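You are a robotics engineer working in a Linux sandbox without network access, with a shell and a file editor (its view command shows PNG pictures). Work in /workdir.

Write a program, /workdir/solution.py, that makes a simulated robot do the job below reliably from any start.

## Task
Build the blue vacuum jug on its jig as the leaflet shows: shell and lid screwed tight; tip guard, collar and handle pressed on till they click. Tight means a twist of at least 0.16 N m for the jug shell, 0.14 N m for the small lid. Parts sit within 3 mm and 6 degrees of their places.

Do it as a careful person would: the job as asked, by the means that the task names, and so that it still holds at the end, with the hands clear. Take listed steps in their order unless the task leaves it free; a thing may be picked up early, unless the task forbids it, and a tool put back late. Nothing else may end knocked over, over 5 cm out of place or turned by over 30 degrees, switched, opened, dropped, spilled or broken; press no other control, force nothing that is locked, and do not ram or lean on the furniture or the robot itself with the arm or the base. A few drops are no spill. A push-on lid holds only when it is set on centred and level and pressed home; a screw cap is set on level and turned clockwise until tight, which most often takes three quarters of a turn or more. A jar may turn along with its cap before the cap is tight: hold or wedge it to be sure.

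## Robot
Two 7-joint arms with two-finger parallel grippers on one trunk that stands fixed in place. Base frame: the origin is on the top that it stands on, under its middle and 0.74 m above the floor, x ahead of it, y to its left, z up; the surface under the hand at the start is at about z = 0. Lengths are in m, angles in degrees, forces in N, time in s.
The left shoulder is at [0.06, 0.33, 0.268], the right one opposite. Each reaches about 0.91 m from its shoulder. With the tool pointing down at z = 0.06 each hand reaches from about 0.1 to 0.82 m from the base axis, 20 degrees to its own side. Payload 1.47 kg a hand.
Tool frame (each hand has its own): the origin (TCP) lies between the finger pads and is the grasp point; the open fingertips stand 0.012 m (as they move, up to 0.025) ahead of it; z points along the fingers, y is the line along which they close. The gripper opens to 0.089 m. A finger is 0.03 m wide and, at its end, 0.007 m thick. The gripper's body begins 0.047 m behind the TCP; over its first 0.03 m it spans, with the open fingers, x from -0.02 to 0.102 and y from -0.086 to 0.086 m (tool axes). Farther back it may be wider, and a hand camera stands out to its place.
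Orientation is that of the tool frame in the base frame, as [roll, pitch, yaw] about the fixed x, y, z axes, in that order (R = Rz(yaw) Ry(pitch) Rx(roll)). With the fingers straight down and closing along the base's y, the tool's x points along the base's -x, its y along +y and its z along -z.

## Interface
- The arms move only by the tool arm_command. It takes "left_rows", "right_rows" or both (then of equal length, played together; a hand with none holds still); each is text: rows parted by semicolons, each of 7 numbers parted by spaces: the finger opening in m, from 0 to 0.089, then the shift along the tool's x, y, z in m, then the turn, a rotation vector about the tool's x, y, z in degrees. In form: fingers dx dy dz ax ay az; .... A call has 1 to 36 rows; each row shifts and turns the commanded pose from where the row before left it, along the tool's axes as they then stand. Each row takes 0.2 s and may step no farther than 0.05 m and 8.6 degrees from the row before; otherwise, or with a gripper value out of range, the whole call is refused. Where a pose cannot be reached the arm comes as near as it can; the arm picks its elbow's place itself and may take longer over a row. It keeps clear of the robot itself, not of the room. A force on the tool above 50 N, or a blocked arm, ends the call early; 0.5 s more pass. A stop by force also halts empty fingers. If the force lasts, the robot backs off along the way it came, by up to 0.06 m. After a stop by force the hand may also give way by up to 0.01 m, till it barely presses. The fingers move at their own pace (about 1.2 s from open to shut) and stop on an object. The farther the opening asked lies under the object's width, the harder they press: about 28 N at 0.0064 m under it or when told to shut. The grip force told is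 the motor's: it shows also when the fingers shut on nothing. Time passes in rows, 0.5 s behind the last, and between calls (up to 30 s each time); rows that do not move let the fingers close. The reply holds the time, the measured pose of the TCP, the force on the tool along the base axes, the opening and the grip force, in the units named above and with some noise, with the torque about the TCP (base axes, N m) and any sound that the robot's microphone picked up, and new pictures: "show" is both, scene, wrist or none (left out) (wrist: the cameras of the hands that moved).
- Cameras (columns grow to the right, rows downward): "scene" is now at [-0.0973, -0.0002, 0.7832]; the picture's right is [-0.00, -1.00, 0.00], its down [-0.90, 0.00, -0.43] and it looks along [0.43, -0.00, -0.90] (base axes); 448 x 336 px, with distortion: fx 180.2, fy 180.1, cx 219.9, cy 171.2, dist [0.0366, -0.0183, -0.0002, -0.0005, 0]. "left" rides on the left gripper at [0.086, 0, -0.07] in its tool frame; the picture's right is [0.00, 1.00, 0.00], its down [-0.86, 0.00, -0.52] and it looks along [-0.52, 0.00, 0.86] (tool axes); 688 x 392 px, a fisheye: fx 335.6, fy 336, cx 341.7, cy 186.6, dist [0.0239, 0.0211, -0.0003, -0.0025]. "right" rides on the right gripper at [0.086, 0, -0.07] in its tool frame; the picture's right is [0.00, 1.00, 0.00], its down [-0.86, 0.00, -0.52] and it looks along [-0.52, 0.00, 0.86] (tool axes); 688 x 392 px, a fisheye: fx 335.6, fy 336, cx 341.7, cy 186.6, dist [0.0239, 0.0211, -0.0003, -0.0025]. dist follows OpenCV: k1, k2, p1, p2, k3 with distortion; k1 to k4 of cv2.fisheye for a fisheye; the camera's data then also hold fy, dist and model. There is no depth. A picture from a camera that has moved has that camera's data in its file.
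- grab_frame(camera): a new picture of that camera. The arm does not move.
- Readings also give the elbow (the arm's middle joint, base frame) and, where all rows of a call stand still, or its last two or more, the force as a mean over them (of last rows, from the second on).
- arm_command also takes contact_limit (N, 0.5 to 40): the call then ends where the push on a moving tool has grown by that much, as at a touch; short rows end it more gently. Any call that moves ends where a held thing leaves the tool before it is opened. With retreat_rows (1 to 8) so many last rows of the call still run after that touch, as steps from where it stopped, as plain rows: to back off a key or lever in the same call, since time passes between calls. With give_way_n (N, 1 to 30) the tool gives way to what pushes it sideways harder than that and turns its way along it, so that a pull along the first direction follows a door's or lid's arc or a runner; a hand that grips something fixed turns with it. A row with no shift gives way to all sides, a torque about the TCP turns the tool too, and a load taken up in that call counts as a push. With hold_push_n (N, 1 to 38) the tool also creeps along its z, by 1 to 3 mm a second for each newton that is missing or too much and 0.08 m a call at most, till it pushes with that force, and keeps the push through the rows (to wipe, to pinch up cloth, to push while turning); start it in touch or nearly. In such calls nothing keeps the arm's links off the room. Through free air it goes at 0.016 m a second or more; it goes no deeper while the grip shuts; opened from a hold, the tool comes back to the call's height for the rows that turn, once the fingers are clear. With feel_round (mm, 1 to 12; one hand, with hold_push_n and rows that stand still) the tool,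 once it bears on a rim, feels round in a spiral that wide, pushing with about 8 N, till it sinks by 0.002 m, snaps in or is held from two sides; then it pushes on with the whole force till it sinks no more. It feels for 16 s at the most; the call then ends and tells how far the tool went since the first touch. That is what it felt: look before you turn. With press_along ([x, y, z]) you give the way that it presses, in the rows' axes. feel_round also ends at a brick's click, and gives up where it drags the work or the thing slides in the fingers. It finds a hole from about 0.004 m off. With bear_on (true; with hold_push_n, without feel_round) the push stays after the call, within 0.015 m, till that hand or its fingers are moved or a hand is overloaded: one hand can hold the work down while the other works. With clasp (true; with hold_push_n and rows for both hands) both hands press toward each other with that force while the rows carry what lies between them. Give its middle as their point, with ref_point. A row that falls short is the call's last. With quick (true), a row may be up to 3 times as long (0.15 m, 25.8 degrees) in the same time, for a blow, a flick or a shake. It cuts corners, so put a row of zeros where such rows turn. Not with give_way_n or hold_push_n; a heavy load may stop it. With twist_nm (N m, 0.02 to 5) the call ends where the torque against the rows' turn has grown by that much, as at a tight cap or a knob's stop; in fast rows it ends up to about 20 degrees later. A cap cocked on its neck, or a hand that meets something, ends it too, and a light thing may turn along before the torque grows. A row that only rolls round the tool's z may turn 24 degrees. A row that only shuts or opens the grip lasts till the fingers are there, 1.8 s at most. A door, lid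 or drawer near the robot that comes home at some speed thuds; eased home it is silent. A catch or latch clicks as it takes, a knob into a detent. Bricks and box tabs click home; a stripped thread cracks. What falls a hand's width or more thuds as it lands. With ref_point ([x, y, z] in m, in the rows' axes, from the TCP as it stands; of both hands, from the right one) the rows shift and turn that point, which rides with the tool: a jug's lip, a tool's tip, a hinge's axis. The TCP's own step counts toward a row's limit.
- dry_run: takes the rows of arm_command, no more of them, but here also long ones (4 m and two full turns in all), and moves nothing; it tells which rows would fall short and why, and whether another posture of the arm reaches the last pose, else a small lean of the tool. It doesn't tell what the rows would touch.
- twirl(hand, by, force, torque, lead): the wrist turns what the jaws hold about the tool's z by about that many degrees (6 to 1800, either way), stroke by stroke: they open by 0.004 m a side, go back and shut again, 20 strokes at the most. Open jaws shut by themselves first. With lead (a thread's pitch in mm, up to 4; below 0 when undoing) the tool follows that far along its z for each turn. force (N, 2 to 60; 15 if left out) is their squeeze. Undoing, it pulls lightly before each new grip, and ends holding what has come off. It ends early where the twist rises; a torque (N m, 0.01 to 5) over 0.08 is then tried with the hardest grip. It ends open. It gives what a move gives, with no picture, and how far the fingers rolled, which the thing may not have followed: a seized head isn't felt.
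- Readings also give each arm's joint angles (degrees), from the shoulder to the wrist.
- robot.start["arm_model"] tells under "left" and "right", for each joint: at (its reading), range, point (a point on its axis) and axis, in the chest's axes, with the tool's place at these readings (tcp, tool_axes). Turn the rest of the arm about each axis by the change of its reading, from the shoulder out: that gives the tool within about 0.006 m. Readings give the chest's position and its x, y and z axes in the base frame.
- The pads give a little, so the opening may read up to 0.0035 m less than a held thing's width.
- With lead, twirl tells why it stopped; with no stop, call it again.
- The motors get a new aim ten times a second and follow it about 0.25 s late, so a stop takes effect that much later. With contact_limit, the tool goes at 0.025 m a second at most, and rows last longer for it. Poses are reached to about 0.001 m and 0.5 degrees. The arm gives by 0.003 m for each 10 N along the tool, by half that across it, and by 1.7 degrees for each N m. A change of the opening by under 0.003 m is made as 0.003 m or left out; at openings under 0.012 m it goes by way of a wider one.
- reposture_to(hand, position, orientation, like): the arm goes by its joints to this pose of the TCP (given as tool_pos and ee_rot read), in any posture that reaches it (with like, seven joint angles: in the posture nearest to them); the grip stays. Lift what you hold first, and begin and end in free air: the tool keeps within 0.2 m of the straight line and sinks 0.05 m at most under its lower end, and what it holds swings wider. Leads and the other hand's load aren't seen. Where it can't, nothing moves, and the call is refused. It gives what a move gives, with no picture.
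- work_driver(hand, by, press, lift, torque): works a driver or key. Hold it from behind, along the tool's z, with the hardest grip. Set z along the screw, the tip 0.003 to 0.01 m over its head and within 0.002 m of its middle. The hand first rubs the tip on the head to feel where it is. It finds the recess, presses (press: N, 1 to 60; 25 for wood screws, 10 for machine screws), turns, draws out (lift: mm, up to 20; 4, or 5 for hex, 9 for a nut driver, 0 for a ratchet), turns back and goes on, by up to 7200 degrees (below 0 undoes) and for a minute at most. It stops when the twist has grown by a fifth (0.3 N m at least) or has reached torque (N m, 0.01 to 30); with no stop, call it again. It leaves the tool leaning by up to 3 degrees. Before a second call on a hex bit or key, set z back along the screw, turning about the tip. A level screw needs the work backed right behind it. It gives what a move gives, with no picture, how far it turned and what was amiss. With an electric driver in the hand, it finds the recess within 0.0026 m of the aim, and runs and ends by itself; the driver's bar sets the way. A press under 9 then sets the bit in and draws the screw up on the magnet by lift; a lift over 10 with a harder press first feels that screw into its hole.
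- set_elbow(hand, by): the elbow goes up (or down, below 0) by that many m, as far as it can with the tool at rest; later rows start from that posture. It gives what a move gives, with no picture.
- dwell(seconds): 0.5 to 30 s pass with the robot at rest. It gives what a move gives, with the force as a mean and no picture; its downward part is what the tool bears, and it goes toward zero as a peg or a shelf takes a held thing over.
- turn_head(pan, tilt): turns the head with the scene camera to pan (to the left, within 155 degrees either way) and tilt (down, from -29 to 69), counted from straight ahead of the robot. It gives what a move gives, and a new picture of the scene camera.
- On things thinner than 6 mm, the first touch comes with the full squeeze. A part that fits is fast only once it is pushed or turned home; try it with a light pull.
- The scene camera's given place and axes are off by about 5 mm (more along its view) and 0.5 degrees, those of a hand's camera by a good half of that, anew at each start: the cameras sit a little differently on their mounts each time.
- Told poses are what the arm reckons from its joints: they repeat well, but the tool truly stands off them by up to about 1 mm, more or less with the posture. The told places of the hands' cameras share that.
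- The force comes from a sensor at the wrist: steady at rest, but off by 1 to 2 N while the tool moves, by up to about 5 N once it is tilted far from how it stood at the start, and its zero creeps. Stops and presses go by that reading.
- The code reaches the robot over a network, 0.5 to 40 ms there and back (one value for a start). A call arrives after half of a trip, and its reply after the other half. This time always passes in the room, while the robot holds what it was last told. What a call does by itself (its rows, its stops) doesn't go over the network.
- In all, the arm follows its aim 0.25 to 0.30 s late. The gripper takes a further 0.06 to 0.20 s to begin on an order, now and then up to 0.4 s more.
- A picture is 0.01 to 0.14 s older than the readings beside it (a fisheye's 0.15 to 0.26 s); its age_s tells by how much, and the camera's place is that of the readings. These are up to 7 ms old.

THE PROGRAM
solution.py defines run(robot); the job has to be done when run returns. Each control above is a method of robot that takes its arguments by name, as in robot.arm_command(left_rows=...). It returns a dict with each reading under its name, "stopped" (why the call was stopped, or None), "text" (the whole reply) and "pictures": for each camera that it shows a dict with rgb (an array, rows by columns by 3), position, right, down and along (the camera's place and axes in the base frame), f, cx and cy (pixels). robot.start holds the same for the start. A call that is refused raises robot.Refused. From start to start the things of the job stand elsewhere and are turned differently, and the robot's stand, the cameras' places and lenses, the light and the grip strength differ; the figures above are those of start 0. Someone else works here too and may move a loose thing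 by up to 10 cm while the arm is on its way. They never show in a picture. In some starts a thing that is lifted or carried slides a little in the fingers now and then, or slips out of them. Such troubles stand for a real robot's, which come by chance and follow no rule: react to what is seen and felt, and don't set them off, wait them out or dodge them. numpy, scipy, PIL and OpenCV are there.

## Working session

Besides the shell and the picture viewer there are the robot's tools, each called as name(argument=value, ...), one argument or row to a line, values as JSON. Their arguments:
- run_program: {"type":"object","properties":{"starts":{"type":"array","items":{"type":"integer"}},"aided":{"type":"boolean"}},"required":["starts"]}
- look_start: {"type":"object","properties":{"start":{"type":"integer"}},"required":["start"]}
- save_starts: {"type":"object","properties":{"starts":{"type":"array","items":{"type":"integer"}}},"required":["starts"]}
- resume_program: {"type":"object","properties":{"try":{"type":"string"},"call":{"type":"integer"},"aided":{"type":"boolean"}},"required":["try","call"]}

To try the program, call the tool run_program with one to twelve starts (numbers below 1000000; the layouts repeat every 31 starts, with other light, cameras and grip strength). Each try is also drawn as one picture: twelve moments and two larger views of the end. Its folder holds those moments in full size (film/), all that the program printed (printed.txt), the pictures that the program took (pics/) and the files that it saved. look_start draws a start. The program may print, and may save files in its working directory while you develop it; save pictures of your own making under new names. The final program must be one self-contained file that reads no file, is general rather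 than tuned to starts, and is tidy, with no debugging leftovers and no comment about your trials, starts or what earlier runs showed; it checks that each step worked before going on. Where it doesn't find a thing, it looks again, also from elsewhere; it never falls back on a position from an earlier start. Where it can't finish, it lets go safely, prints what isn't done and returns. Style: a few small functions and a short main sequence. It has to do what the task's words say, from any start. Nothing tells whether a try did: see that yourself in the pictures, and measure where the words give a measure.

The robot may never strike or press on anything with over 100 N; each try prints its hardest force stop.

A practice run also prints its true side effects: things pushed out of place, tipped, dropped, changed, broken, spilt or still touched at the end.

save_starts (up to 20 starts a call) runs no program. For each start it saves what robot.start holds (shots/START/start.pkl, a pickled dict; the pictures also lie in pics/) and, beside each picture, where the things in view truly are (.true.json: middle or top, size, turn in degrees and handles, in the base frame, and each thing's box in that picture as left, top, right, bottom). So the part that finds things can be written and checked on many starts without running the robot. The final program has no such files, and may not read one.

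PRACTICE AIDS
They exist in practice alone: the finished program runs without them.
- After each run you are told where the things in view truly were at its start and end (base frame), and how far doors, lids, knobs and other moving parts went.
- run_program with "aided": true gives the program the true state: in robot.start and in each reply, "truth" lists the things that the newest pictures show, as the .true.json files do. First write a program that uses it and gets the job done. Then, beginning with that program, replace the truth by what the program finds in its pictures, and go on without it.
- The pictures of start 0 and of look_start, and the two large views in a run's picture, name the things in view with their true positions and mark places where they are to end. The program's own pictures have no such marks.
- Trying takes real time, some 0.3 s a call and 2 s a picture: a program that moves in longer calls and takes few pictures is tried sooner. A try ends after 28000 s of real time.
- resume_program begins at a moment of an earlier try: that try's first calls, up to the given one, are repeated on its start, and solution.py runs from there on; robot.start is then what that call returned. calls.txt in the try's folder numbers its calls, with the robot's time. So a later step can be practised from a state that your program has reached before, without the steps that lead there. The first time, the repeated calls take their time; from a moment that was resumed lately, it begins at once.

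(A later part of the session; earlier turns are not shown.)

```bash
cd /workdir && ls && wc -l src/*.py && cat src/1_geometry.py src/2_parts.py
```

```text
build.sh
dev
m1.png
m2.png
pics
runs
shots
solution.py
src
start0
tab.py
tab2.py
  184 src/1_geometry.py
  105 src/2_parts.py
  268 src/3_vision.py
  352 src/4_arms.py
  131 src/5_cell.py
  281 src/6_steps.py
  232 src/7_work.py
 1553 total
import itertools
import math
import warnings
from dataclasses import dataclass, field, replace
from functools import cached_property

import cv2
import numpy as np
from scipy.interpolate import PchipInterpolator
from scipy.sparse.csgraph import dijkstra
from scipy.spatial.transform import Rotation

warnings.filterwarnings("ignore", "Gimbal lock")

MM = 0.001
UP = np.array([0.0, 0.0, 1.0])
OPEN = 0.089
BENCH = np.array([(-0.04, 0.68), (-0.72, 0.84)])


class Trouble(Exception):
    """A step did not work out; the message says what was seen or felt."""


# ---------------------------------------------------------------- geometry

def turn(axis, degrees):
    return Rotation.from_euler(axis, degrees, degrees=True).as_matrix()


def tool_down(yaw, lean=0.0):
    """Fingers down, camera toward `yaw`; with `lean` the fingers point away from the camera's side."""
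    return turn("z", yaw) @ turn("y", lean) @ np.diag([1.0, -1.0, -1.0])


def heading(vector):
    return math.degrees(math.atan2(vector[1], vector[0]))


def wrap(degrees):
    return (degrees + 180.0) % 360.0 - 180.0


def norm(vectors):
    vectors = np.asarray(vectors, float)
    return np.sqrt(np.einsum("...i,...i", vectors, vectors))


@dataclass
class Pose:
    p: np.ndarray = (0, 0, 0)
    R: np.ndarray = field(default_factory=lambda: np.eye(3))

    def __post_init__(self):
        self.p = np.array(self.p, float)

    def __matmul__(self, other):
        return Pose(self.p + self.R @ other.p, self.R @ other.R)

    def inverse(self):
        return Pose(-self.R.T @ self.p, self.R.T)

    def apply(self, points):
        return np.asarray(points) @ self.R.T + self.p

    def shifted(self, by):
        return Pose(self.p + by, self.R)

    def backed(self, by):
        return self.shifted(-by * self.R[:, 2])

    def spun(self, degrees, about):
        """Turned about the vertical through the point `about`."""
        spin = turn("z", degrees)
        return Pose(about + spin @ (self.p - about), spin @ self.R)

    @property
    def yaw(self):
        return heading(self.R[:, 0])

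    @property
    def angle(self):
        return math.degrees(Rotation.from_matrix(self.R).magnitude())

    @property
    def tilt(self):
        return math.degrees(math.acos(np.clip(self.R[2, 2], -1, 1)))


def cylinder(pose, radius, low, high):
    """Distance function of a cylinder along the z axis of `pose`."""
    def distance(points):
        local = (points - pose.p) @ pose.R
        side = np.hypot(local[..., 0], local[..., 1]) - radius
        end = np.maximum(low - local[..., 2], local[..., 2] - high)
        return np.where((side > 0) & (end > 0), np.hypot(side, end), np.maximum(side, end))
    return distance


def polyhedron(pose, faces):
    """Distance function of the solid behind faces given as (normal x, y, z, offset)."""
    faces = np.array(faces, float)
    return lambda points: ((points - pose.p) @ pose.R @ faces[:, :3].T - faces[:, 3]).max(-1)


def nudged(pose, by):
    """The pose shifted (m) and turned (degrees) about its own origin, along and about the outer axes."""
    return Pose(pose.p + by[:3], Rotation.from_rotvec(by[3:], degrees=True).as_matrix() @ pose.R)


def circle(radius, height, count):
    angles = np.arange(count) * 2 * math.pi / count
    return np.column_stack([radius * np.cos(angles), radius * np.sin(angles), np.full(count, height)])


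class Shape:
    """A body turned from a section of (radius, height) corners, with blocks added, and the edges that it shows:
    round rims (radius, height) and lines through points. All are given in mm."""

    CELL, MARGIN = 0.25 * MM, 0.09

    def __init__(self, section=(), rims=(), blocks=(), lines=()):
        self.section = np.array(section, float).reshape(-1, 2) * MM
        self.blocks = np.array(blocks, float).reshape(-1, 3, 2) * MM
        strokes = [(np.array(a) * MM, np.array(b) * MM) for line in lines for a, b in zip(line, line[1:])]
        self.marks = [(a + t * (b - a), (b - a) / norm(b - a)) for a, b in strokes for t in self.steps(a, b)]
        self.marks += [(p * MM, np.cross(UP, p) / r) for r, z in rims for p in circle(r, z, int(12 + 2 * r))]
        self.hulls = [np.array(list(itertools.product(*block))) for block in self.blocks]
        self.hulls += [np.array([p for p, _ in self.marks])] if self.marks else []
        self.radius = max([*self.section[:, 0], *norm(np.vstack(self.hulls)[:, :2])])
        self.height = np.vstack(self.hulls)[:, 2].max()
        if len(self.section):
            self.hulls.append(np.vstack([circle(r, z, 24) for r, z in self.section]))
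            cells = np.round((self.section + [0, self.MARGIN]) / self.CELL).astype(np.int32)
            solid = cv2.fillPoly(np.zeros((cells.max(0) + int(self.MARGIN / self.CELL))[::-1], np.uint8), [cells], 1)
            outer, inner = (cv2.distanceTransform(m, cv2.DIST_L2, cv2.DIST_MASK_PRECISE) for m in (1 - solid, solid))
            self.table = (outer - inner) * self.CELL

    @staticmethod
    def steps(a, b):
        count = int(np.clip(norm(b - a) / 0.0025, 1, 30))
        return (np.arange(count) + 0.5) / count

    def distance(self, points):
        """Signed distance of points given in the body's own frame."""
        least = np.full(points.shape[:-1], np.inf)
        if len(self.section):
            cell = np.stack([points[..., 2] + self.MARGIN, norm(points[..., :2])], -1) / self.CELL
            inside = np.clip(cell + 0.5, 0, np.array(self.table.shape) - 1).astype(int)
            least = self.table[inside[..., 0], inside[..., 1]] + np.maximum(0, norm(cell - inside) - 1) * self.CELL
        for block in self.blocks:
            beyond = np.maximum(block[:, 0] - points, points - block[:, 1])
            least = np.minimum(least, norm(np.maximum(beyond, 0)) + np.minimum(beyond.max(-1), 0))
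        return least

    def at(self, pose):
        return lambda points: self.distance((points - pose.p) @ pose.R)

    def edges(self, eye):
        """Points and directions of the edges and of the outline as seen from `eye` (own frame)."""
        found = list(self.marks)
        for (r, z), side in zip(self.section, np.roll(self.section, -1, 0) - self.section):
            for t in self.steps(0, side) if side[1] > 0.3 * norm(side) and r > 0 else []:
                radius, height = r + t * side[0], z + t * side[1]
                cosine = (radius + side[0] / side[1] * (eye[2] - height)) / max(norm(eye[:2]), 1e-6)
                for sign in (-1, 1) if abs(cosine) < 1 else ():
                    angle = math.atan2(eye[1], eye[0]) + sign * math.acos(cosine)
                    out = np.array([math.cos(angle), math.sin(angle), 0])
                    found.append((radius * out + height * UP, (side[0] * out + side[1] * UP) / norm(side)))
        return np.array(found).transpose(1, 0, 2)


def hidden(points, eye, solids):
    """Which points have one of the solids between them and the eye."""
    blocked, lengths = np.zeros(len(points), bool), norm(eye - points)
    for solid in solids:
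        rays, along = np.arange(len(points)), np.full(len(points), 1.2 * MM)
        while len(rays):
            gaps = solid(points[rays] + (eye - points[rays]) * (along / lengths[rays])[:, None])
            blocked[rays[gaps < -0.5 * MM]] = True
            along = along + np.maximum(gaps, 0.3 * MM + 0.02 * along)
            going = ~blocked[rays] & (along < lengths[rays] - 0.02)
            rays, along = rays[going], along[going]
    return blocked


# ---------------------------------------------------------------- the things on the bench

def smooth(*corners):
    """A rounded run of a section through the given (radius, height) corners."""
    radii, heights = np.array(corners, float).T
    steps = np.linspace(heights[0], heights[-1], int((heights[-1] - heights[0]) / 2))
    return list(zip(PchipInterpolator(heights, radii)(steps), steps))


def tube(inner, outer, height):
    section = [(inner, 0), (outer, 0), (outer, height), (inner, height)]
    return Shape(section, rims=section[1:])


def oblong(x0, x1, half, z):
    return [(x1, -half, z), (x0, -half, z), (x0, half, z), (x1, half, z), (x1, -half, z)]


def lying(height, tilt):
    return Pose([0, 0, height * MM], turn("y", tilt))


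@dataclass(eq=False)
class Thing:
    """What a thing looks like. A tint is the log colour from above less the bench's, as brightness, blue and green;
    `sheen` widens it. `tumbled` lists other ways to rest than upright, each with its tint. `plain` is the least share
    of its edges that a picture of it shows."""
    name: str
    shape: Shape
    tint: tuple
    sheen: float = 1.0
    tumbled: tuple = ()
    headings: range = range(1)
    plain: float = 0.55

    def middle(self, pose):
        return pose.apply(self.shape.height / 2 * UP)

    def least(self, pose):
        return self.plain * (0.73 if pose.tilt > 45 else 1)

    def solid(self, pose):
        if self is LEAFLET:
            return polyhedron(pose, [(-0.866, 0, 0.5, 0.004), (1, 0, 0, 0.2), (0, 1, 0, 0.217), (0, -1, 0, 0.217),
                                     (0, 0, 1, 0.27)])
        return self.shape.at(pose)


ANY_WAY, NEARLY = range(0, 360, 5), range(-9, 10, 3)
LEAFLET = Thing("leaflet", Shape(
    lines=[[(153, -210, 265), (0, -210, 0), (0, 210, 0), (153, 210, 265)]]), (0.3, 0.2, 0.03), sheen=2,
    headings=range(-12, 13, 4))
JIG = Thing("jig", Shape(
    blocks=[[(-60, 60), (-60, 60), (0, 12)], [(-12, 12), (-82, 82), (0, 3)]],
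    lines=[oblong(-60, 60, 60, 12)] + [[(y, x, z) for x, y, z in oblong(s * 82.3, s * 62, 12, 3)[:4]]
                                       for s in (-1, 1)]),
    (0.62, 0.39, 0.02), headings=range(-40, 41, 5))
CUP = Thing("cup", Shape(
    [(7, 0), (40.7, 0), (40.7, 33), (36.5, 33), (36.5, 12), (7, 12)],
    rims=[(40.7, 0), (40.7, 33), (36.5, 33)]), (-0.57, 0.44, 0), sheen=2, plain=0.5)
STAND = Thing("handle stand", Shape(
    blocks=[[(-37, 37), (-20, 20), (0, 4)], [(9.5, 23.4), (-7.8, 7.8), (0, 103)]],
    lines=[oblong(-36.8, 36.8, 20, 4)] + [[(x, y, 10), (x, y, 103)] for x in (9.5, 23.4) for y in (-7.8, 7.8)]),
    (-0.38, 0.36, -0.01), sheen=1.5, headings=ANY_WAY)
CAP = Thing("base cap", Shape(
    [(0, 0), (44, 0), (44, 12), (39.5, 12), (39.5, 20), (37.2, 20), (37.2, 10), (0, 10)],
    rims=[(44, 12), (39.5, 20.1), (37.2, 20.1), (37.2, 10.3)]), (0.29, 0.47, -0.05))
GUARD = Thing("tip guard", tube(4.8, 7.45, 11.1), (-0.36, -0.39, -0.28), sheen=3, plain=0.3)
CUSHION = Thing("cushion", tube(7.9, 18.1, 11.7), (-0.49, 0.35, -0.01))
LINER = Thing("liner", Shape(
    [(0, 0), (3.5, 0), (3.5, 8), *smooth((29, 8), (33.5, 12), (34.8, 20), (34.8, 68), (31.8, 86), (26.2, 100),
                                         (19.2, 111)), (19.2, 135.8), (15.3, 135.8), (15.3, 100), (0, 100)],
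    rims=[(19.2, 135.8), (15.3, 135.8)]),
    (-0.45, 0.54, -0.11), sheen=1.5,
    tumbled=((lying(35.5, 92), (0.12, 0.41, -0.04)), (lying(26.5, 75.2), (0.12, 0.41, -0.04))))
GASKET = Thing("gasket", tube(14.6, 22.2, 11), (0.07, 0.22, 0))
SHELL = Thing("shell", Shape(
    [(42, 0), *smooth((44, 0), (44.2, 30), (43.4, 60), (41.2, 85), (36.8, 104), (30.3, 120.7)),
     (25.2, 120.7), (25.2, 136.4), (22.5, 136.4), (22.5, 117), (33, 104), (40, 60)],
    rims=[(44, 0), (30.3, 120.7), (25.2, 136.4), (22.5, 136.4)]),
    (-0.31, 0.77, 0.02), sheen=2, tumbled=((lying(47.7, 93.6), (0.52, 0.69, 0.04)),))
RING = Thing("trim ring", Shape(
    [(26.3, 0), (31, 0), (31, 4.3), (26.3, 4.3)], rims=[(26.3, 4.3), (31, 4.3)]), (0.14, 0.07, -0.01))
COLLAR = Thing("collar", Shape(
    [(26, 0), (30.6, 0), (29.7, 8), (29.7, 35), (22.5, 35), (22.5, 14), (15.5, 14), (15.5, 11), (26, 11)],
    rims=[(30.6, 0.2), (29.7, 35), (22.5, 35)],
    blocks=[[(-44, -28), (-7.8, 7.8), (12, 25)], [(20, 38), (-7, 7), (27, 36)]],
    lines=[[(25.4, -15.5, 35), (43.9, 0, 35.6), (25.4, 15.5, 35)], oblong(-44, -30, 7.9, 25.1)[:4],
           oblong(-40.7, -32.5, 4.1, 25.1)]), (-0.14, 0.38, -0.05), headings=ANY_WAY)
HANDLE = Thing("handle", Shape(
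    blocks=[[(-16, 27), (-6.5, 6.5), (104, 114)], [(-26, -19), (-6.5, 6.5), (15, 106)],
            [(16, 23.5), (-4, 4), (94, 104)]],
    lines=[[(27.3, y, 110.8), (-7.8, y, 110.8), (-19.5, y, 105.9), (-24.4, y, 94.2), (-24.4, y, 16)]
           for y in (-7.45, 7.45)] + [[(x, -6, z), (x, 6, z)] for x, z in ((27.3, 114.1), (-26.3, 16))]),
    (-0.38, 0.36, -0.01), headings=ANY_WAY)
STRAINER = Thing("strainer", Shape(
    [(0, 0), (13, 0), (14, 40), (21.2, 40), (21.2, 42), (12.5, 42), (12, 2), (0, 2)],
    rims=[(13, 0), (21.2, 42), (12.5, 42)]), (-0.3, -0.4, 0.17), sheen=4)
LID = Thing("lid", Shape(
    [(0, 0), (21, 0), (21, 13), (30.1, 13), (30.1, 25), (0, 25)], rims=[(30.1, 14.5), (30.1, 25.1)],
    blocks=[[(-44, 3), (-7, 7), (25, 27)], [(-44, -30), (-7, 7), (27, 31)]],
    lines=[[(-40, -7, 31.3), (3.7, -7, 27), (3.7, 7, 27), (-40, 7, 31.3)], [(-44.3, -3, 31.3), (-44.3, 3, 31.3)]]),
    (0.67, 0.57, 0.02), headings=ANY_WAY)
```

```bash
cd /workdir && cat src/3_vision.py
```

```text
# ---------------------------------------------------------------- seeing

TINT_AXES = np.array([[1 / 3, -1, -0.5], [1 / 3, 0, 1], [1 / 3, 1, -0.5]])


def sample(image, pixels):
    if not pixels.size:
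        return np.zeros(pixels.shape[:-1] + image.shape[2:])
    grid = pixels.astype(np.float32).reshape(-1, pixels.shape[-2], 2)
    return cv2.remap(image, grid, None, cv2.INTER_LINEAR).reshape(pixels.shape[:-1] + image.shape[2:])


def square(reach, step):
    """Level shifts that fill a square."""
    steps = np.arange(-math.ceil(reach / step), math.ceil(reach / step) + 1) * step
    return np.array(list(itertools.product(steps, steps, [0])))


def bench_grid(spans, level, cell):
    x, y = (np.arange(low, high, cell) for low, high in spans)
    return np.stack(np.broadcast_arrays(x[:, None], y, level), -1)


def edge_field(tone, floor):
    """Per pixel: the edge's direction as a doubled-angle vector of length 0 to 1, and its contrast."""
    smooth = cv2.GaussianBlur(tone, (0, 0), 0.7)
    gx, gy = cv2.Sobel(smooth, -1, 1, 0) / 8, cv2.Sobel(smooth, -1, 0, 1) / 8
    power = (gx * gx + gy * gy).sum(2)
    scale = power + max(floor ** 2, 6 * np.median(power[power > 0]))
    return np.dstack([(gx * gx - gy * gy).sum(2) / scale, 2 * (gx * gy).sum(2) / scale, np.sqrt(power)])


def adjust(misfit, count):
    """Robust least squares for `count` unknowns, each in units of its expected spread around zero."""
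    x = np.zeros(count)
    for scale in (20, 5, 2, 1, 0.5, 0.5, 0.5):
        errors = misfit(x)
        J = np.array([misfit(x + 0.01 * step) - errors for step in np.eye(count)]) / 0.01
        weighted = J / (1 + (errors / scale) ** 2)
        x -= np.linalg.solve(weighted @ J.T + np.eye(count), weighted @ errors + x)
    return x


class View:
    """A hand camera's picture, with the camera's pose and the solids that are in its way."""

    def __init__(self, picture, mount, blinds):
        axes = np.array([picture[name] for name in ("right", "down", "along")]).T
        self.told = Pose(picture["position"], Rotation.from_matrix(axes).as_matrix())
        self.pose, self.blinds = self.told @ mount, blinds
        self.focal, self.middle = np.array([picture["f"], picture["fy"]]), np.array([picture["cx"], picture["cy"]])
        self.lens = [*picture["dist"][::-1], 1]
        self.tone = np.log(picture["rgb"].astype(np.float32) + 15)
        self.field = edge_field(self.tone, 0.025)
        self.free = np.pad(np.ones(np.array(self.tone.shape[:2]) - 8, np.float32), 4)

    def project(self, points, camera=None):
        local = (points - (camera or self.pose).p) @ (camera or self.pose).R
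        off = norm(local[..., :2]) + 1e-9
        angle = np.arctan2(off, local[..., 2])
        return local[..., :2] * (angle * np.polyval(self.lens, angle ** 2) / off)[..., None] * self.focal + self.middle

    def covers(self, pixels):
        return sample(self.free, pixels) > 0.5

    def claim(self, shape, pose):
        """Leave the pixels of a known thing out of all later searches."""
        for hull in shape.hulls:
            corners = cv2.convexHull(np.clip(self.project(pose.apply(hull)), -1e4, 1e4).round().astype(np.int32))
            cv2.fillConvexPoly(self.free, corners, 0)
            cv2.polylines(self.free, [corners], True, 0, 2)

    def trace(self, points, directions):
        """The pixels of edge points, and the edges' normals in the picture."""
        pixels = self.project(points)
        along = self.project(points + MM * directions) - pixels
        return pixels, along[..., ::-1] * [1, -1] / norm(along)[..., None]

    def outline(self, shape, pose):
        """Points and directions of the shape's edges that this picture should show, and what share of all they are."""
        points, directions = shape.edges(pose.inverse().apply(self.pose.p))
        points, directions = pose.apply(points), directions @ pose.R.T
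        facing = ~hidden(points, self.pose.p, [shape.at(pose)])
        shown = facing & self.covers(self.project(points)) & ~hidden(points, self.pose.p, self.blinds)
        return points[shown], directions[shown], shown.sum() / max(facing.sum(), 1)

    def evidence(self, pixels, normals):
        """How clearly an edge with the given normal runs through each pixel (-1 to 1), and its contrast."""
        field_here = sample(self.field, pixels)
        nx, ny = normals[..., 0], normals[..., 1]
        return field_here[..., 0] * (nx * nx - ny * ny) + field_here[..., 1] * 2 * nx * ny, field_here[..., 2]

    def match(self, pixels, normals, reach):
        """For each pixel, how far along its normal the nearest edge lies (nan beyond `reach`)."""
        offsets = np.arange(-reach - 0.5, reach + 0.6, 0.5)
        clear, contrast = self.evidence(pixels[:, None] + offsets[:, None] * normals[:, None], normals[:, None])
        before, here, after = contrast[:, :-2], contrast[:, 1:-1], contrast[:, 2:]
        peak = (here > before) & (here >= after) & (clear[:, 1:-1] > 0.3)
        exact = offsets[1:-1] + 0.25 * (before - after) / np.minimum(before - 2 * here + after, -1e-9)
        nearest = np.where(peak, abs(exact), np.inf).argmin(1)
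        return np.where(peak.any(1), exact[np.arange(len(pixels)), nearest], np.nan)

    def misfit(self, shape, pose, reach):
        """A function that tells how far the edges seen lie from the shape's, for another pose of it or the camera."""
        points, directions, _ = self.outline(shape, pose)
        pixels, normals = self.trace(points, directions)
        seen = pixels + self.match(pixels, normals, reach)[:, None] * normals
        points, normals, seen = (a[np.isfinite(seen[:, 0])] for a in (pose.inverse().apply(points), normals, seen))
        return lambda other, camera=None: ((self.project(other.apply(points), camera) - seen) * normals).sum(1)

    def agreement(self, shape, pose, sight=0.25):
        """The share of the shape's edges that the picture shows in place; nan if under `sight` of them are in view."""
        points, directions, shown = self.outline(shape, pose)
        return (abs(self.match(*self.trace(points, directions), 1.5)) < 1).mean() if shown > sight else math.nan

    def slide(self, shape, poses, shifts):
        """The one of the poses, moved by the one of the shifts, that lays the shape's edges best on the picture's."""
        best, found = -math.inf, poses[0]
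        for pose in poses:
            points, directions, _ = self.outline(shape, pose)
            if len(points):
                scores = self.evidence(*self.trace(points + shifts[:, None], directions))[0].mean(1)
                if scores.max() > best:
                    best, found = scores.max(), pose.shifted(shifts[scores.argmax()])
        return found

    def fit(self, shape, pose, play, frame=None):
        """Fit the pose to the nearest edges; `play` is how far it may shift along and turn about the frame's axes."""
        frame = frame or Pose(pose.p)
        local = frame.inverse() @ pose

        def moved(x):
            return frame @ nudged(Pose([0, 0, 0]), play * x) @ local

        for reach in (3, 2, 1.5):
            misfit = self.misfit(shape, pose, reach)
            pose = moved(adjust(lambda x: misfit(moved(x)), 6))
        return pose

    def locate(self, thing, pose, reach, spins=None):
        """The pose of a thing at rest within `reach` of the given one and turned from it by about one of the spins."""
        spins = spins or (NEARLY if pose.tilt > 30 else thing.headings)
        pixel = norm(thing.middle(pose) - self.pose.p) / self.focal[0]
        pose = self.slide(thing.shape, [pose], square(reach, pixel))
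        pose = self.slide(thing.shape, [pose.spun(s, thing.middle(pose)) for s in spins], square(5 * pixel, pixel))
        return self.fit(thing.shape, pose, np.array([3 * MM, 3 * MM, 0.3 * MM, 0, 0, 3 * (len(spins) > 1)]))

    def plan(self, level, cell):
        """The picture laid onto the level plane at that height: cell centres, log colours and what is in sight."""
        coarse = bench_grid(BENCH, level, 0.012)
        shown = self.covers(self.project(coarse))
        shown[shown] = ~hidden(coarse[shown], self.pose.p, self.blinds)
        covered = np.vstack([coarse[shown], self.pose.p])[:, :2]
        places = bench_grid(np.array([covered.min(0) - 0.012, covered.max(0) + 0.012]).T, level, cell)
        pixels = self.project(places)
        clear = self.covers(pixels) & (sample(np.float32(shown), (places[..., 1::-1] - BENCH[::-1, 0]) / 0.012) > 0)
        blur = 0.4 * cell * self.focal[0] / (self.pose.p[2] - level)
        return places, sample(cv2.GaussianBlur(self.tone, (0, 0), blur), pixels), clear

    @cached_property
    def bench_tone(self):
        _, tones, clear = self.plan(0, 0.01)
        return np.median(tones[clear], 0)

    def guesses(self, thing, rest, tint):
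        """(score, pose) for the places where the thing, resting that way, matches the picture in outline and tint."""
        eye = rest.inverse().apply(3 * UP)
        points, directions = thing.shape.edges(eye)
        shown = ~hidden(points, eye, [thing.shape.distance]) & (abs(directions @ rest.R[2]) < 0.7)
        points, directions = rest.apply(points[shown]), directions[shown] @ rest.R.T
        level = np.percentile(points[:, 2], 70 - rest.tilt / 3)
        near = abs(points[:, 2] - level) < 0.012 + rest.tilt / 5000
        middle = (points[near].min(0) + points[near].max(0)) / 2 * [1, 1, 0] * (rest.tilt > 0)
        points, directions = points[near] - middle, directions[near]
        size = np.median(norm(points[:, :2]))
        headings = ANY_WAY[::2] if rest.tilt else [0] if len(thing.shape.section) else thing.headings
        cell = max(0.0015, size / (12 if len(headings) > 1 else 20))
        places, tones, clear = self.plan(level, cell)
        edges = cv2.split(edge_field(tones, 0.04) * clear[..., None])
        half = int(norm(points[:, :2]).max() / cell) + 2
        spins, maps = [turn("z", degrees) for degrees in headings], []
        for spin in spins:
            dx, dy = spin[:2] @ directions.T
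            kernels = np.zeros((2 * half + 1, 2 * half + 1, 2), np.float32)
            np.add.at(kernels, tuple(np.round(spin[:2] @ points.T / cell).astype(int) + half),
                      np.column_stack([dx * dx - dy * dy, -2 * dx * dy]) / len(points))
            maps.append(sum(cv2.filter2D(edges[k], -1, kernels[..., k]) for k in (0, 1)))
        tints = (cv2.GaussianBlur(tones, (0, 0), 0.5 * size / cell) - self.bench_tone) @ TINT_AXES
        unlike = np.maximum(0, abs(tints - tint) - np.array([0.3, 0.06, 0.03]) * thing.sheen) @ [0.5, 2, 4]
        scores, found = np.max(maps, 0) - unlike, []
        for _ in range(3):
            best = np.unravel_index(scores.argmax(), scores.shape)
            spin = spins[np.argmax([m[best] for m in maps])]
            found.append((scores[best], Pose(places[best] * [1, 1, 0] - spin @ middle, spin) @ rest))
            scores[norm(places - places[best]) < 0.025] = -1
        return found


class Sighting:
    """Stands in for a shape, with just the edges that one picture showed of it, and just where it showed them."""

    def __init__(self, view, shape, pose):
        points, directions, _ = view.outline(shape, pose)
        pixels, normals = view.trace(points, directions)
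        across = np.cross(points - view.pose.p, directions) / 100
        share = view.match(pixels, normals, 3) / ((view.project(points + across) - pixels) * normals).sum(1)
        points = pose.inverse().apply(points + share[:, None] * across)
        self.seen = np.array([points, directions @ pose.R])[:, np.isfinite(share)]

    def edges(self, eye):
        return self.seen

    def at(self, pose):
        return lambda points: np.ones(len(points))


def confirm(thing, pose, views):
    """How well the views, two at least, agree on a thing near that pose, and its pose in the best of them."""
    poses = [view.locate(thing, pose, 0.010) for view in views]
    shares = np.array([view.agreement(thing.shape, seen) for view, seen in zip(views, poses)])
    weights = np.isfinite(shares) / norm([view.pose.p - pose.p for view in views]) ** 3
    if np.count_nonzero(weights) < 2:
        return 0, pose
    return np.nansum(shares * weights) / weights.sum(), poses[np.nanargmax(shares * weights)]


def find(thing, views, hints=()):
    """The pose of a thing on the bench if the views agree on it, else None. `hints` are poses worth a try."""
    guesses = [(score, pose, view) for view in views for rest, tint in ((Pose([0, 0, 0]), thing.tint), *thing.tumbled)
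               for score, pose in view.guesses(thing, rest, tint) if score > 0.35]
    guesses = sorted(guesses, key=lambda guess: -guess[0])[:8] + [(0.6, h, view) for h in hints for view in views]
    best, found = 0, None
    DEBUG.clear()
    for score, pose, view in guesses:
        if score / 2 + 1 < best or (found and norm(pose.p - found.p) < 0.008):
            continue
        pose = view.locate(thing, pose, 0.004 + thing.shape.radius / 6)
        if view.agreement(thing.shape, pose) > 0.8 * thing.least(pose):
            share, pose = confirm(thing, pose, views)
            DEBUG.append((score, share, pose, view))
            if share > thing.least(pose) and score / 2 + share > best:
                best, found = score / 2 + share, pose
    return found
DEBUG=[]


def calibrate(views, jig):
    """The camera's offset on its mount and the jig's pose, from one hand's views of the jig."""
    def state(x):
        return (nudged(Pose([0, 0, 0]), x[:6] * [3 * MM, 3 * MM, 5 * MM, 0.3, 0.3, 0.3]),
                nudged(jig, x[6:] * [5 * MM, 5 * MM, 0.5 * MM, 0.1, 0.1, 1]))

    def errors(x):
        mount, pose = state(x)
        return np.concatenate([misfit(pose, view.told @ mount) for misfit, view in zip(misfits, views)])

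    loose = np.array([3 * MM, 3 * MM, 6 * MM, 0.5, 0.5, 1])
    misfits = [view.misfit(JIG.shape, view.fit(JIG.shape, view.locate(JIG, jig, 0.014, range(-3, 4)), loose), 1.5) for view in views]
    for reach in (3, 2, 1.5):
        mount, pose = state(adjust(errors, 12))
        for view in views:
            view.pose = view.told @ mount
        misfits = [view.misfit(JIG.shape, pose, reach) for view in views]
    if not np.nanmedian([view.agreement(JIG.shape, pose) for view in views]) > 0.4:
        raise Trouble("the pictures of the jig do not agree with each other")
    return mount, Pose(pose.p * [1, 1, 0], turn("z", pose.yaw))
```

```bash
cd /workdir && cat src/4_arms.py
```

```text
# ---------------------------------------------------------------- arms

CAMERA = Pose([0.086, 0, -0.07], turn("y", -31) @ turn("z", 90))
COLUMN = Shape([(0, 0), (68, 0), (80, 35), (80, 100), (62, 135), (62, 320), (0, 320)], rims=[(62, 320)])
PADS = 18
LONGEST_LEG = np.array([50, 50, 50, 50, 30, 30, 70])
BENDING = 0.25 * MM
POSTURES = np.array([[-0.7 * swing, -10, swing, 130, 0, 55, 0] for swing in (0, -30, 30, -60, 60)], float)


def finger_reach(opening):
    """How far the fingertips stand ahead of the TCP; the jaws swing on 55 mm links."""
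    return math.sqrt(0.055 ** 2 - (opening / 2 - 0.009) ** 2) - 0.030


def hand_balls(opening):
    """Balls (x, y, z, radius; tool frame) that cover the hand, those of the pads first."""
    tip, half = finger_reach(opening), opening / 2
    balls = [(x, s * (half + r), tip - back, r) for s in (-1, 1) for x in (-0.011, 0, 0.011)
             for back, r in ((0.004, 0.004), (0.016, 0.006), (0.030, 0.007))]
    for s in (-1, 1):
        balls += [(0, s * (half + 0.014), tip - 0.047, 0.014), (0, s * (half + 0.030), tip - 0.070, 0.013)]
        balls += [(x, s * 0.042, -0.059, 0.013) for x in (-0.015, 0.015)]
        balls += [(0, s * 0.022, z, 0.034) for z in (-0.080, -0.120)]
    balls += [(-0.04, 0, -0.098, 0.026), (0.055, 0, -0.105, 0.015), (0.088, 0, -0.080, 0.024)]
    balls += [(0, 0, z, 0.046) for z in (-0.170, -0.215, -0.255)]
    return np.array(balls)


def hand_shape(opening):
    """The fingers and the hand's body, as far as they stand in the camera's way."""
    tip, half = finger_reach(opening) / MM, opening / 2 / MM
    finger = [(16, half + 0.5, half + 9, tip - 45, tip + 1), (13, half + 4, half + 18, tip - 60, tip - 7),
              (17, max(half - 14, 0), half + 42, -75, tip - 42), (36, 0, 57, -150, -45)]
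    return Shape(blocks=[[(-x, x), sorted((s * inner, s * outer)), (back, front)]
                         for x, inner, outer, back, front in finger for s in (-1, 1)])


@dataclass
class Load:
    """A part in the hand, how it is held, its pose in the tool frame, and how far it may swing (radians)."""
    part: Thing
    hold: "Hold"
    pose: Pose
    sighting: Sighting = None
    swing: float = 0.0

    @property
    def balls(self):
        points = np.vstack(self.part.shape.hulls)
        points = self.pose.apply(points[np.linspace(0, len(points) - 1, 60).astype(int)])
        return np.column_stack([points, 2 * MM + self.swing * norm(points)])


class Chain:
    """Kinematics of one arm, for many postures at a time (joint angles in degrees)."""

    def __init__(self, model, chest):
        self.zero, self.range = np.array(model["at"]), np.array(model["range"])
        self.points = np.array(model["point"] + [model["tcp"]]) + chest
        self.axes = np.array(model["axis"]) / norm(model["axis"])[:, None]
        self.tool = np.array(model["tool_axes"]).T

    def forward(self, q):
        """Tool places and axes, and the joints' places and axes."""
        R, p = np.tile(np.eye(3), (len(q), 1, 1)), np.tile(self.points[0], (len(q), 1))
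        places, axes = [], []
        for i, angle in enumerate(np.radians(q - self.zero).T[..., None, None]):
            places.append(p)
            axes.append(R @ self.axes[i])
            cross = np.cross(np.eye(3), self.axes[i])
            R = R @ (np.eye(3) + np.sin(angle) * cross + (1 - np.cos(angle)) * (cross @ cross))
            p = p + R @ (self.points[i + 1] - self.points[i])
        return p, R @ self.tool, np.stack(places, 1), np.stack(axes, 1)

    def solve(self, poses, seeds, steps=25):
        """Postures near the seeds that reach the poses, and which of them do. Joint 3 stays as seeded."""
        goal_p, goal_R = np.array([g.p for g in poses]), np.array([g.R for g in poses])
        q = np.array(seeds, float)
        for _ in range(steps):
            p, R, places, axes = self.forward(q)
            error = np.hstack([goal_p - p, 0.3 * Rotation.from_matrix(goal_R @ R.transpose(0, 2, 1)).as_rotvec()])
            J = np.concatenate([np.cross(axes, p[:, None] - places), 0.3 * axes], 2)
            J[:, 2] = 0
            step = (J @ np.linalg.solve(J.transpose(0, 2, 1) @ J + 1e-4 * np.eye(6), error[..., None]))[..., 0]
            q += np.degrees(step) * np.minimum(1, 0.6 / (abs(step).max(1, keepdims=True) + 1e-9))
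            q[:, ::2] = wrap(q[:, ::2])
        return q, (norm(error) < 0.5 * MM) & (self.slack(q) > 1)

    def slack(self, q):
        return np.minimum(q - self.range[:, 0], self.range[:, 1] - q).min(1)

    def balls(self, q, hand):
        """Centres of balls that cover hand, wrist, forearm, elbow and upper arm, and their radii."""
        p, R, places, axes = self.forward(q)
        shoulder, elbow, wrist = places[:, 1], places[:, 3], places[:, 4]
        along = np.sign(((elbow - wrist) * axes[:, 4]).sum(1, keepdims=True)) * axes[:, 4]
        links = [wrist + k * along for k in (0, 0.08, 0.16, 0.24)]
        links += [elbow + k * axes[:, 3] for k in (-0.07, 0, 0.07)]
        links += [shoulder + k * (places[:, 2] - shoulder) for k in (0.65, 0.35)]
        centres = np.concatenate([p[:, None] + hand[:, :3] @ R.transpose(0, 2, 1), np.stack(links, 1)], 1)
        return centres, np.append(hand[:, 3], [0.062] * len(links))


class Arm:
    """One arm: its readings, its camera, straight moves of the tool and planned moves by the joints."""

    def __init__(self, cell, side):
        self.cell, self.side = cell, side
        self.chain = Chain(cell.robot.start["arm_model"][side], cell.robot.start["chest position"])
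        self.shoulder = self.chain.points[0]
        self.outward = 1 if side == "left" else -1
        self.opening = OPEN
        self.aimed = self.pose
        self.mount = Pose()
        self.load = None
        self.refused = np.full((1, 7), 999.0)

    def reading(self, name):
        return self.cell.readings[f"{self.side}_{name}"]

    @property
    def pose(self):
        return Pose(self.reading("tool_pos"), turn("xyz", self.reading("ee_rot")))

    @property
    def joints(self):
        return np.array(self.reading("joint angles"))

    @property
    def wound(self):
        """How far the wrist is turned clockwise from the middle of its range."""
        return -self.outward * self.joints[6]

    @property
    def width(self):
        return self.reading("grip_width")

    @property
    def force(self):
        return np.array(self.reading("force"))

    @property
    def load_pose(self):
        return self.pose @ self.load.pose

    def follow(self, poses, **options):
        """Lead the tool through the poses, one row for each. Rows count from the commanded pose, `aimed`."""
        steps = [a.inverse() @ b for a, b in zip([self.aimed, *poses], poses)]
        rows = [(self.opening, *step.p, *Rotation.from_matrix(step.R).as_rotvec(degrees=True)) for step in steps]
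        text = "; ".join(" ".join(f"{value:.6f}" for value in row) for row in rows)
        reply = self.cell.call("arm_command", **{f"{self.side}_rows": text}, **options)
        way, self.aimed = poses[-1].p - self.aimed.p, poses[-1]
        if "on the row's line" in reply["text"]:
            self.aimed = self.aimed.shifted(way * (way @ (self.pose.p - self.aimed.p)) / max(way @ way, 1e-12))
        elif "hold_push_n" in options and not reply["stopped"]:
            self.aimed = Pose(self.pose.p, self.aimed.R)
        elif reply["stopped"] or norm(self.pose.p - self.aimed.p) > 0.005 + MM * norm(self.force):
            self.aimed = self.pose
            why = reply["stopped"] or "it fell short"
            if "twist_nm" not in options or "left the tool" in why or "its limit" in why:
                self.halt(why)
        return reply

    def halt(self, why):
        """The arm runs on a little after a stop, and further rows count from where it comes to rest."""
        self.cell.call("dwell", seconds=0.5)
        self.aimed = self.pose
        raise Trouble(f"the {self.side} hand did not get there ({why})")

    def wait(self, rows=1, **options):
        return self.follow([self.aimed] * rows, **options)

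    def fingers(self, opening):
        self.opening = float(np.clip(opening, 0, OPEN))
        self.wait(2)

    def move(self, goal, step=0.02, **options):
        """Move the tool along a straight line; tells whether a touch ended the move."""
        now = self.aimed
        by = np.append(goal.p - now.p, Rotation.from_matrix(goal.R @ now.R.T).as_rotvec(degrees=True))
        count = int(np.clip(math.ceil(max(norm(by[:3]) / step, norm(by[3:]) / 6)), 1, 36))
        return bool(self.follow([nudged(now, by * (k + 1) / count) for k in range(count)], **options)["stopped"])

    def rise(self, height, step=0.02, **options):
        return self.move(self.aimed.shifted(height * UP), step, **options)

    def ease(self):
        """Take back a push that was held through a call."""
        self.wait(8, hold_push_n=1, give_way_n=1)

    def press(self, force, done):
        """Bear down step by step, up to that force or till `done(how far the tool has sunk)`, then ease off.
        The arm bends outward under the push, so its aim is led inward against that."""
        start, slack = self.pose.p, self.force
        inward = (self.shoulder - start) * [1, 1, 0] / norm((self.shoulder - start)[:2])
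        while (self.force - slack)[2] < force and not done(start[2] - self.pose.p[2]):
            aside = (start - self.pose.p + BENDING * (self.force - slack)) * [0.7, 0.7, 0]
            depth = np.clip((force - (self.force - slack)[2]) * BENDING, MM, 2 * MM)
            self.move(self.aimed.shifted(aside + depth * (0.4 * inward - UP)))
        self.move(Pose([*start[:2], self.pose.p[2] + 0.5 * MM], self.aimed.R), step=0.003)

    def twist(self, about, degrees, rate=6, **options):
        """Turn the tool clockwise about the vertical through a point; tells whether a torque ended the turn."""
        count = math.ceil(abs(degrees) / rate)
        poses = [self.aimed.spun(-degrees * (k + 1) / count, about) for k in range(count)]
        return bool(self.follow(poses, **options)["stopped"])

    def settle(self, goal, point=(0, 0, 0)):
        """Move to the goal, and correct what the arm's sag and coarse steps leave over at a point of the tool frame."""
        self.move(goal)
        miss = goal.apply(point) - self.pose.apply(point)
        if abs(miss).max() > 0.65 * MM:
            self.move(goal.shifted(miss.round(3) * (abs(miss) > 0.65 * MM)))

    def grasp(self, load, pose):
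        """Shut the fingers on a part that lies at `pose`; they centre it between them."""
        self.fingers(load.hold.width - load.hold.squeeze)
        beside = self.pose.inverse().apply((pose @ load.pose.inverse()).p) * [1, 0, 1]
        self.load = Load(load.part, load.hold, load.pose.shifted(beside))
        self.check_grip()

    def holds(self):
        """Whether the fingers stand and press as they should on the part that they took."""
        if not self.load:
            return False
        if self.reading("gripper_force") < 1:
            self.wait(3)
        hold = self.load.hold
        return -min(0.0035, 0.8 * hold.squeeze) < self.width - hold.width < 0.003 and self.reading("gripper_force") > 1

    def check_grip(self):
        if not self.holds():
            raise Trouble(f"the fingers stand at {self.width / MM:.1f} mm, not at {self.load.hold.width / MM:.1f}")

    def release(self):
        opening, self.load = self.load.hold.width + 0.009, None
        self.fingers(opening)

    def withdraw(self):
        """Draw the hand back along its fingers, or upward where there is no room behind it."""
        goals = [self.aimed.backed(back).shifted(up * UP) for back, up in ((0.057, 0), (0.04, 0.04), (0, 0.057))]
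        q, good = self.chain.solve(goals, [self.joints] * 3)
        goal = goals[np.argmax(np.minimum(self.room(q, self.cell.solids([self.cell.in_work])), 0.002) + good)]
        self.move(self.aimed.shifted(0.2 * (goal.p - self.aimed.p)), step=0.004)
        self.move(goal)

    def look(self, blinds=()):
        picture = self.wait(show="wrist")["pictures"][self.side]
        return View(picture, self.mount, [hand_shape(self.width).at(self.pose), *blinds])

    def room(self, q, solids, opening=None, load=None):
        """For each posture, the least gap to the solids, the bench and the robot itself."""
        hand = hand_balls(self.width if opening is None else opening)
        bare = len(hand)
        hand = np.vstack([hand, (load or self.load).balls]) if load or self.load else hand
        centres, radii = self.chain.balls(q, hand)
        gaps = np.min([solid(centres) for solid in solids], 0) - radii
        above = (centres[..., 2] - radii)[:, :bare]
        above[:, :PADS] += np.where(above[:, :PADS] > -2 * MM, 1, 0)
        column = COLUMN.distance(centres[:, :len(hand) + 2] - self.shoulder * [1, 1, 0]) - radii[:len(hand) + 2]
        other = self.cell.other(self)
        others, other_radii = other.chain.balls(other.joints[None], hand_balls(OPEN)[PADS:])
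        between = (norm(centres[:, PADS:, None] - others[0]) - radii[PADS:, None] - other_radii).min((1, 2))
        beside = (cylinder(Pose(other.shoulder), 0.085, -0.3, 0.05)(centres) - radii).min(1)
        return np.min([gaps.min(1), above.min(1), column.min(1), between - 0.03, beside - 0.01], 0)

    def allowed(self, q):
        """Which postures are neither folded far back nor like one that the robot has refused."""
        return (q[:, 1] > -60) & (abs(q[:, None, :6] - self.refused[:, :6]).max(2).min(1) > 5)

    def options(self, ways, solids, opening=None, load=None):
        """Rank the postures in which the arm can go each way (a list of tool poses) without a touch.

        Returns (cost, index of the way, posture at its first pose), the cheapest first."""
        index = np.repeat(np.arange(len(ways)), len(POSTURES))
        wrists = np.array([way[0].p - 0.25 * way[0].R[:, 2] for way in ways])[index] - self.shoulder
        q = np.tile(POSTURES, (len(ways), 1))
        q[:, 0] -= self.outward * np.degrees(np.arctan2(wrists[:, 1], wrists[:, 0]))
        cost, first = abs(q[:, 2]) / 60, None
        for k in range(len(ways[0])):
            before = q
            q, good = self.chain.solve([ways[i][k] for i in index], q, steps=12 if k else 35)
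            gap = self.room(q, solids, opening, load)
            good &= (gap > 0.002) & self.allowed(q) & ((k == 0) | (abs(q - before).max(1) < 70))
            cost = cost + (np.maximum(0, 1 - gap / 0.025) ** 2 * 8 + np.maximum(0, 1 - self.chain.slack(q) / 25) * 2
                           + np.maximum(0, 1 - q[:, 3] / 60) * 4 + np.maximum(0, -45 - q[:, 1]) / 5 + abs(q[:, 6]) / 200)
            first = (first if k else q)[good]
            q, cost, index = q[good], cost[good], index[good]
            if not len(q):
                return []
        return [(cost[i], index[i], first[i]) for i in np.argsort(cost)]

    def route(self, goal, solids):
        """The postures, from the present one on, of a clear way to the posture `goal`; empty if there is none."""
        ends, solids = np.array([self.joints, goal]), [*solids, lambda points: points[..., 2]]
        shifts = [(x, y, z) for z in (0.05, 0.12, 0.22)
                  for x, y in ((0, 0), (0.07, 0), (-0.07, 0), (0, 0.07), (0, -0.07))]
        poses = [Pose(p + by, R) for p, R in zip(*self.chain.forward(ends)[:2]) for by in shifts]
        vias, good = self.chain.solve(poses, np.repeat(ends, len(shifts), 0), steps=15)
        rests = [[pan, lift - 25, 0, 115 - lift, 0, 65 + 2 * lift, ends[:, 6].mean()]
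                 for pan in (0, 30, 60) for lift in (-5, 10)]
        nodes = np.vstack([ends, vias[good], rests])
        load = self.load and replace(self.load, swing=0.2)
        gaps = self.room(nodes, solids, load=load)
        usable = (gaps > 0.015) & self.allowed(nodes) | (np.arange(len(nodes)) < 2)
        nodes, gaps = nodes[usable], np.minimum(0.02, gaps[usable] - 0.003)
        lengths = norm((nodes[:, None] - nodes) * [1, 1, 1, 1, 0.4, 0.6, 0.2]) + 25
        clear = set()
        while True:
            total, before = dijkstra(lengths, indices=0, return_predecessors=True)
            if total[1] > 1e4:
                return []
            path = [1]
            while path[0]:
                path.insert(0, before[path[0]])
            for a, b in set(zip(path, path[1:])) - clear:
                t = np.linspace(0, 1, 5 + int(abs(nodes[a] - nodes[b]).max() / 2))
                along = np.clip(np.minimum(t, 1 - t) * lengths[a, b] / 60 - 0.3, 0, 1)
                wanted = along * 0.02 + (1 - along) * np.where(t < 0.5, gaps[a], gaps[b])
                if (self.room(nodes[a] + np.outer(t, nodes[b] - nodes[a]), solids, load=load) >= wanted).all():
                    clear.add((a, b))
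                else:
                    lengths[a, b] = 1e5
            if clear.issuperset(zip(path, path[1:])):
                return list(nodes[path])

    def travel(self, goal, solids):
        """Go by the joints to the posture `goal`, in legs too short to stray far; tells whether it got there."""
        path = self.route(goal, solids)
        legs = [np.linspace(a, b, 2 + int(abs((b - a) / LONGEST_LEG).max()))[1:] for a, b in zip(path, path[1:])]
        for q in itertools.chain(*legs):
            pose = Pose(*(part[0] for part in self.chain.forward(q[None])[:2]))
            try:
                reply = self.cell.call("reposture_to", hand=self.side, position=pose.p.tolist(), like=q.tolist(),
                                       orientation=Rotation.from_matrix(pose.R).as_euler("xyz", degrees=True).tolist())
            except self.cell.robot.Refused:
                self.refused = np.vstack([self.refused, q])
                return False
            self.aimed = pose
            if reply["stopped"]:
                self.halt(reply["stopped"])
        return bool(path)

    def go(self, ways, skip=()):
        """Go to the first pose of the best of the ways that can be reached; returns that way, or None."""
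        for _, index, q in self.options(ways, self.cell.solids(skip))[:8]:
            if self.travel(q, self.cell.solids()):
                return ways[index]
        return None
```

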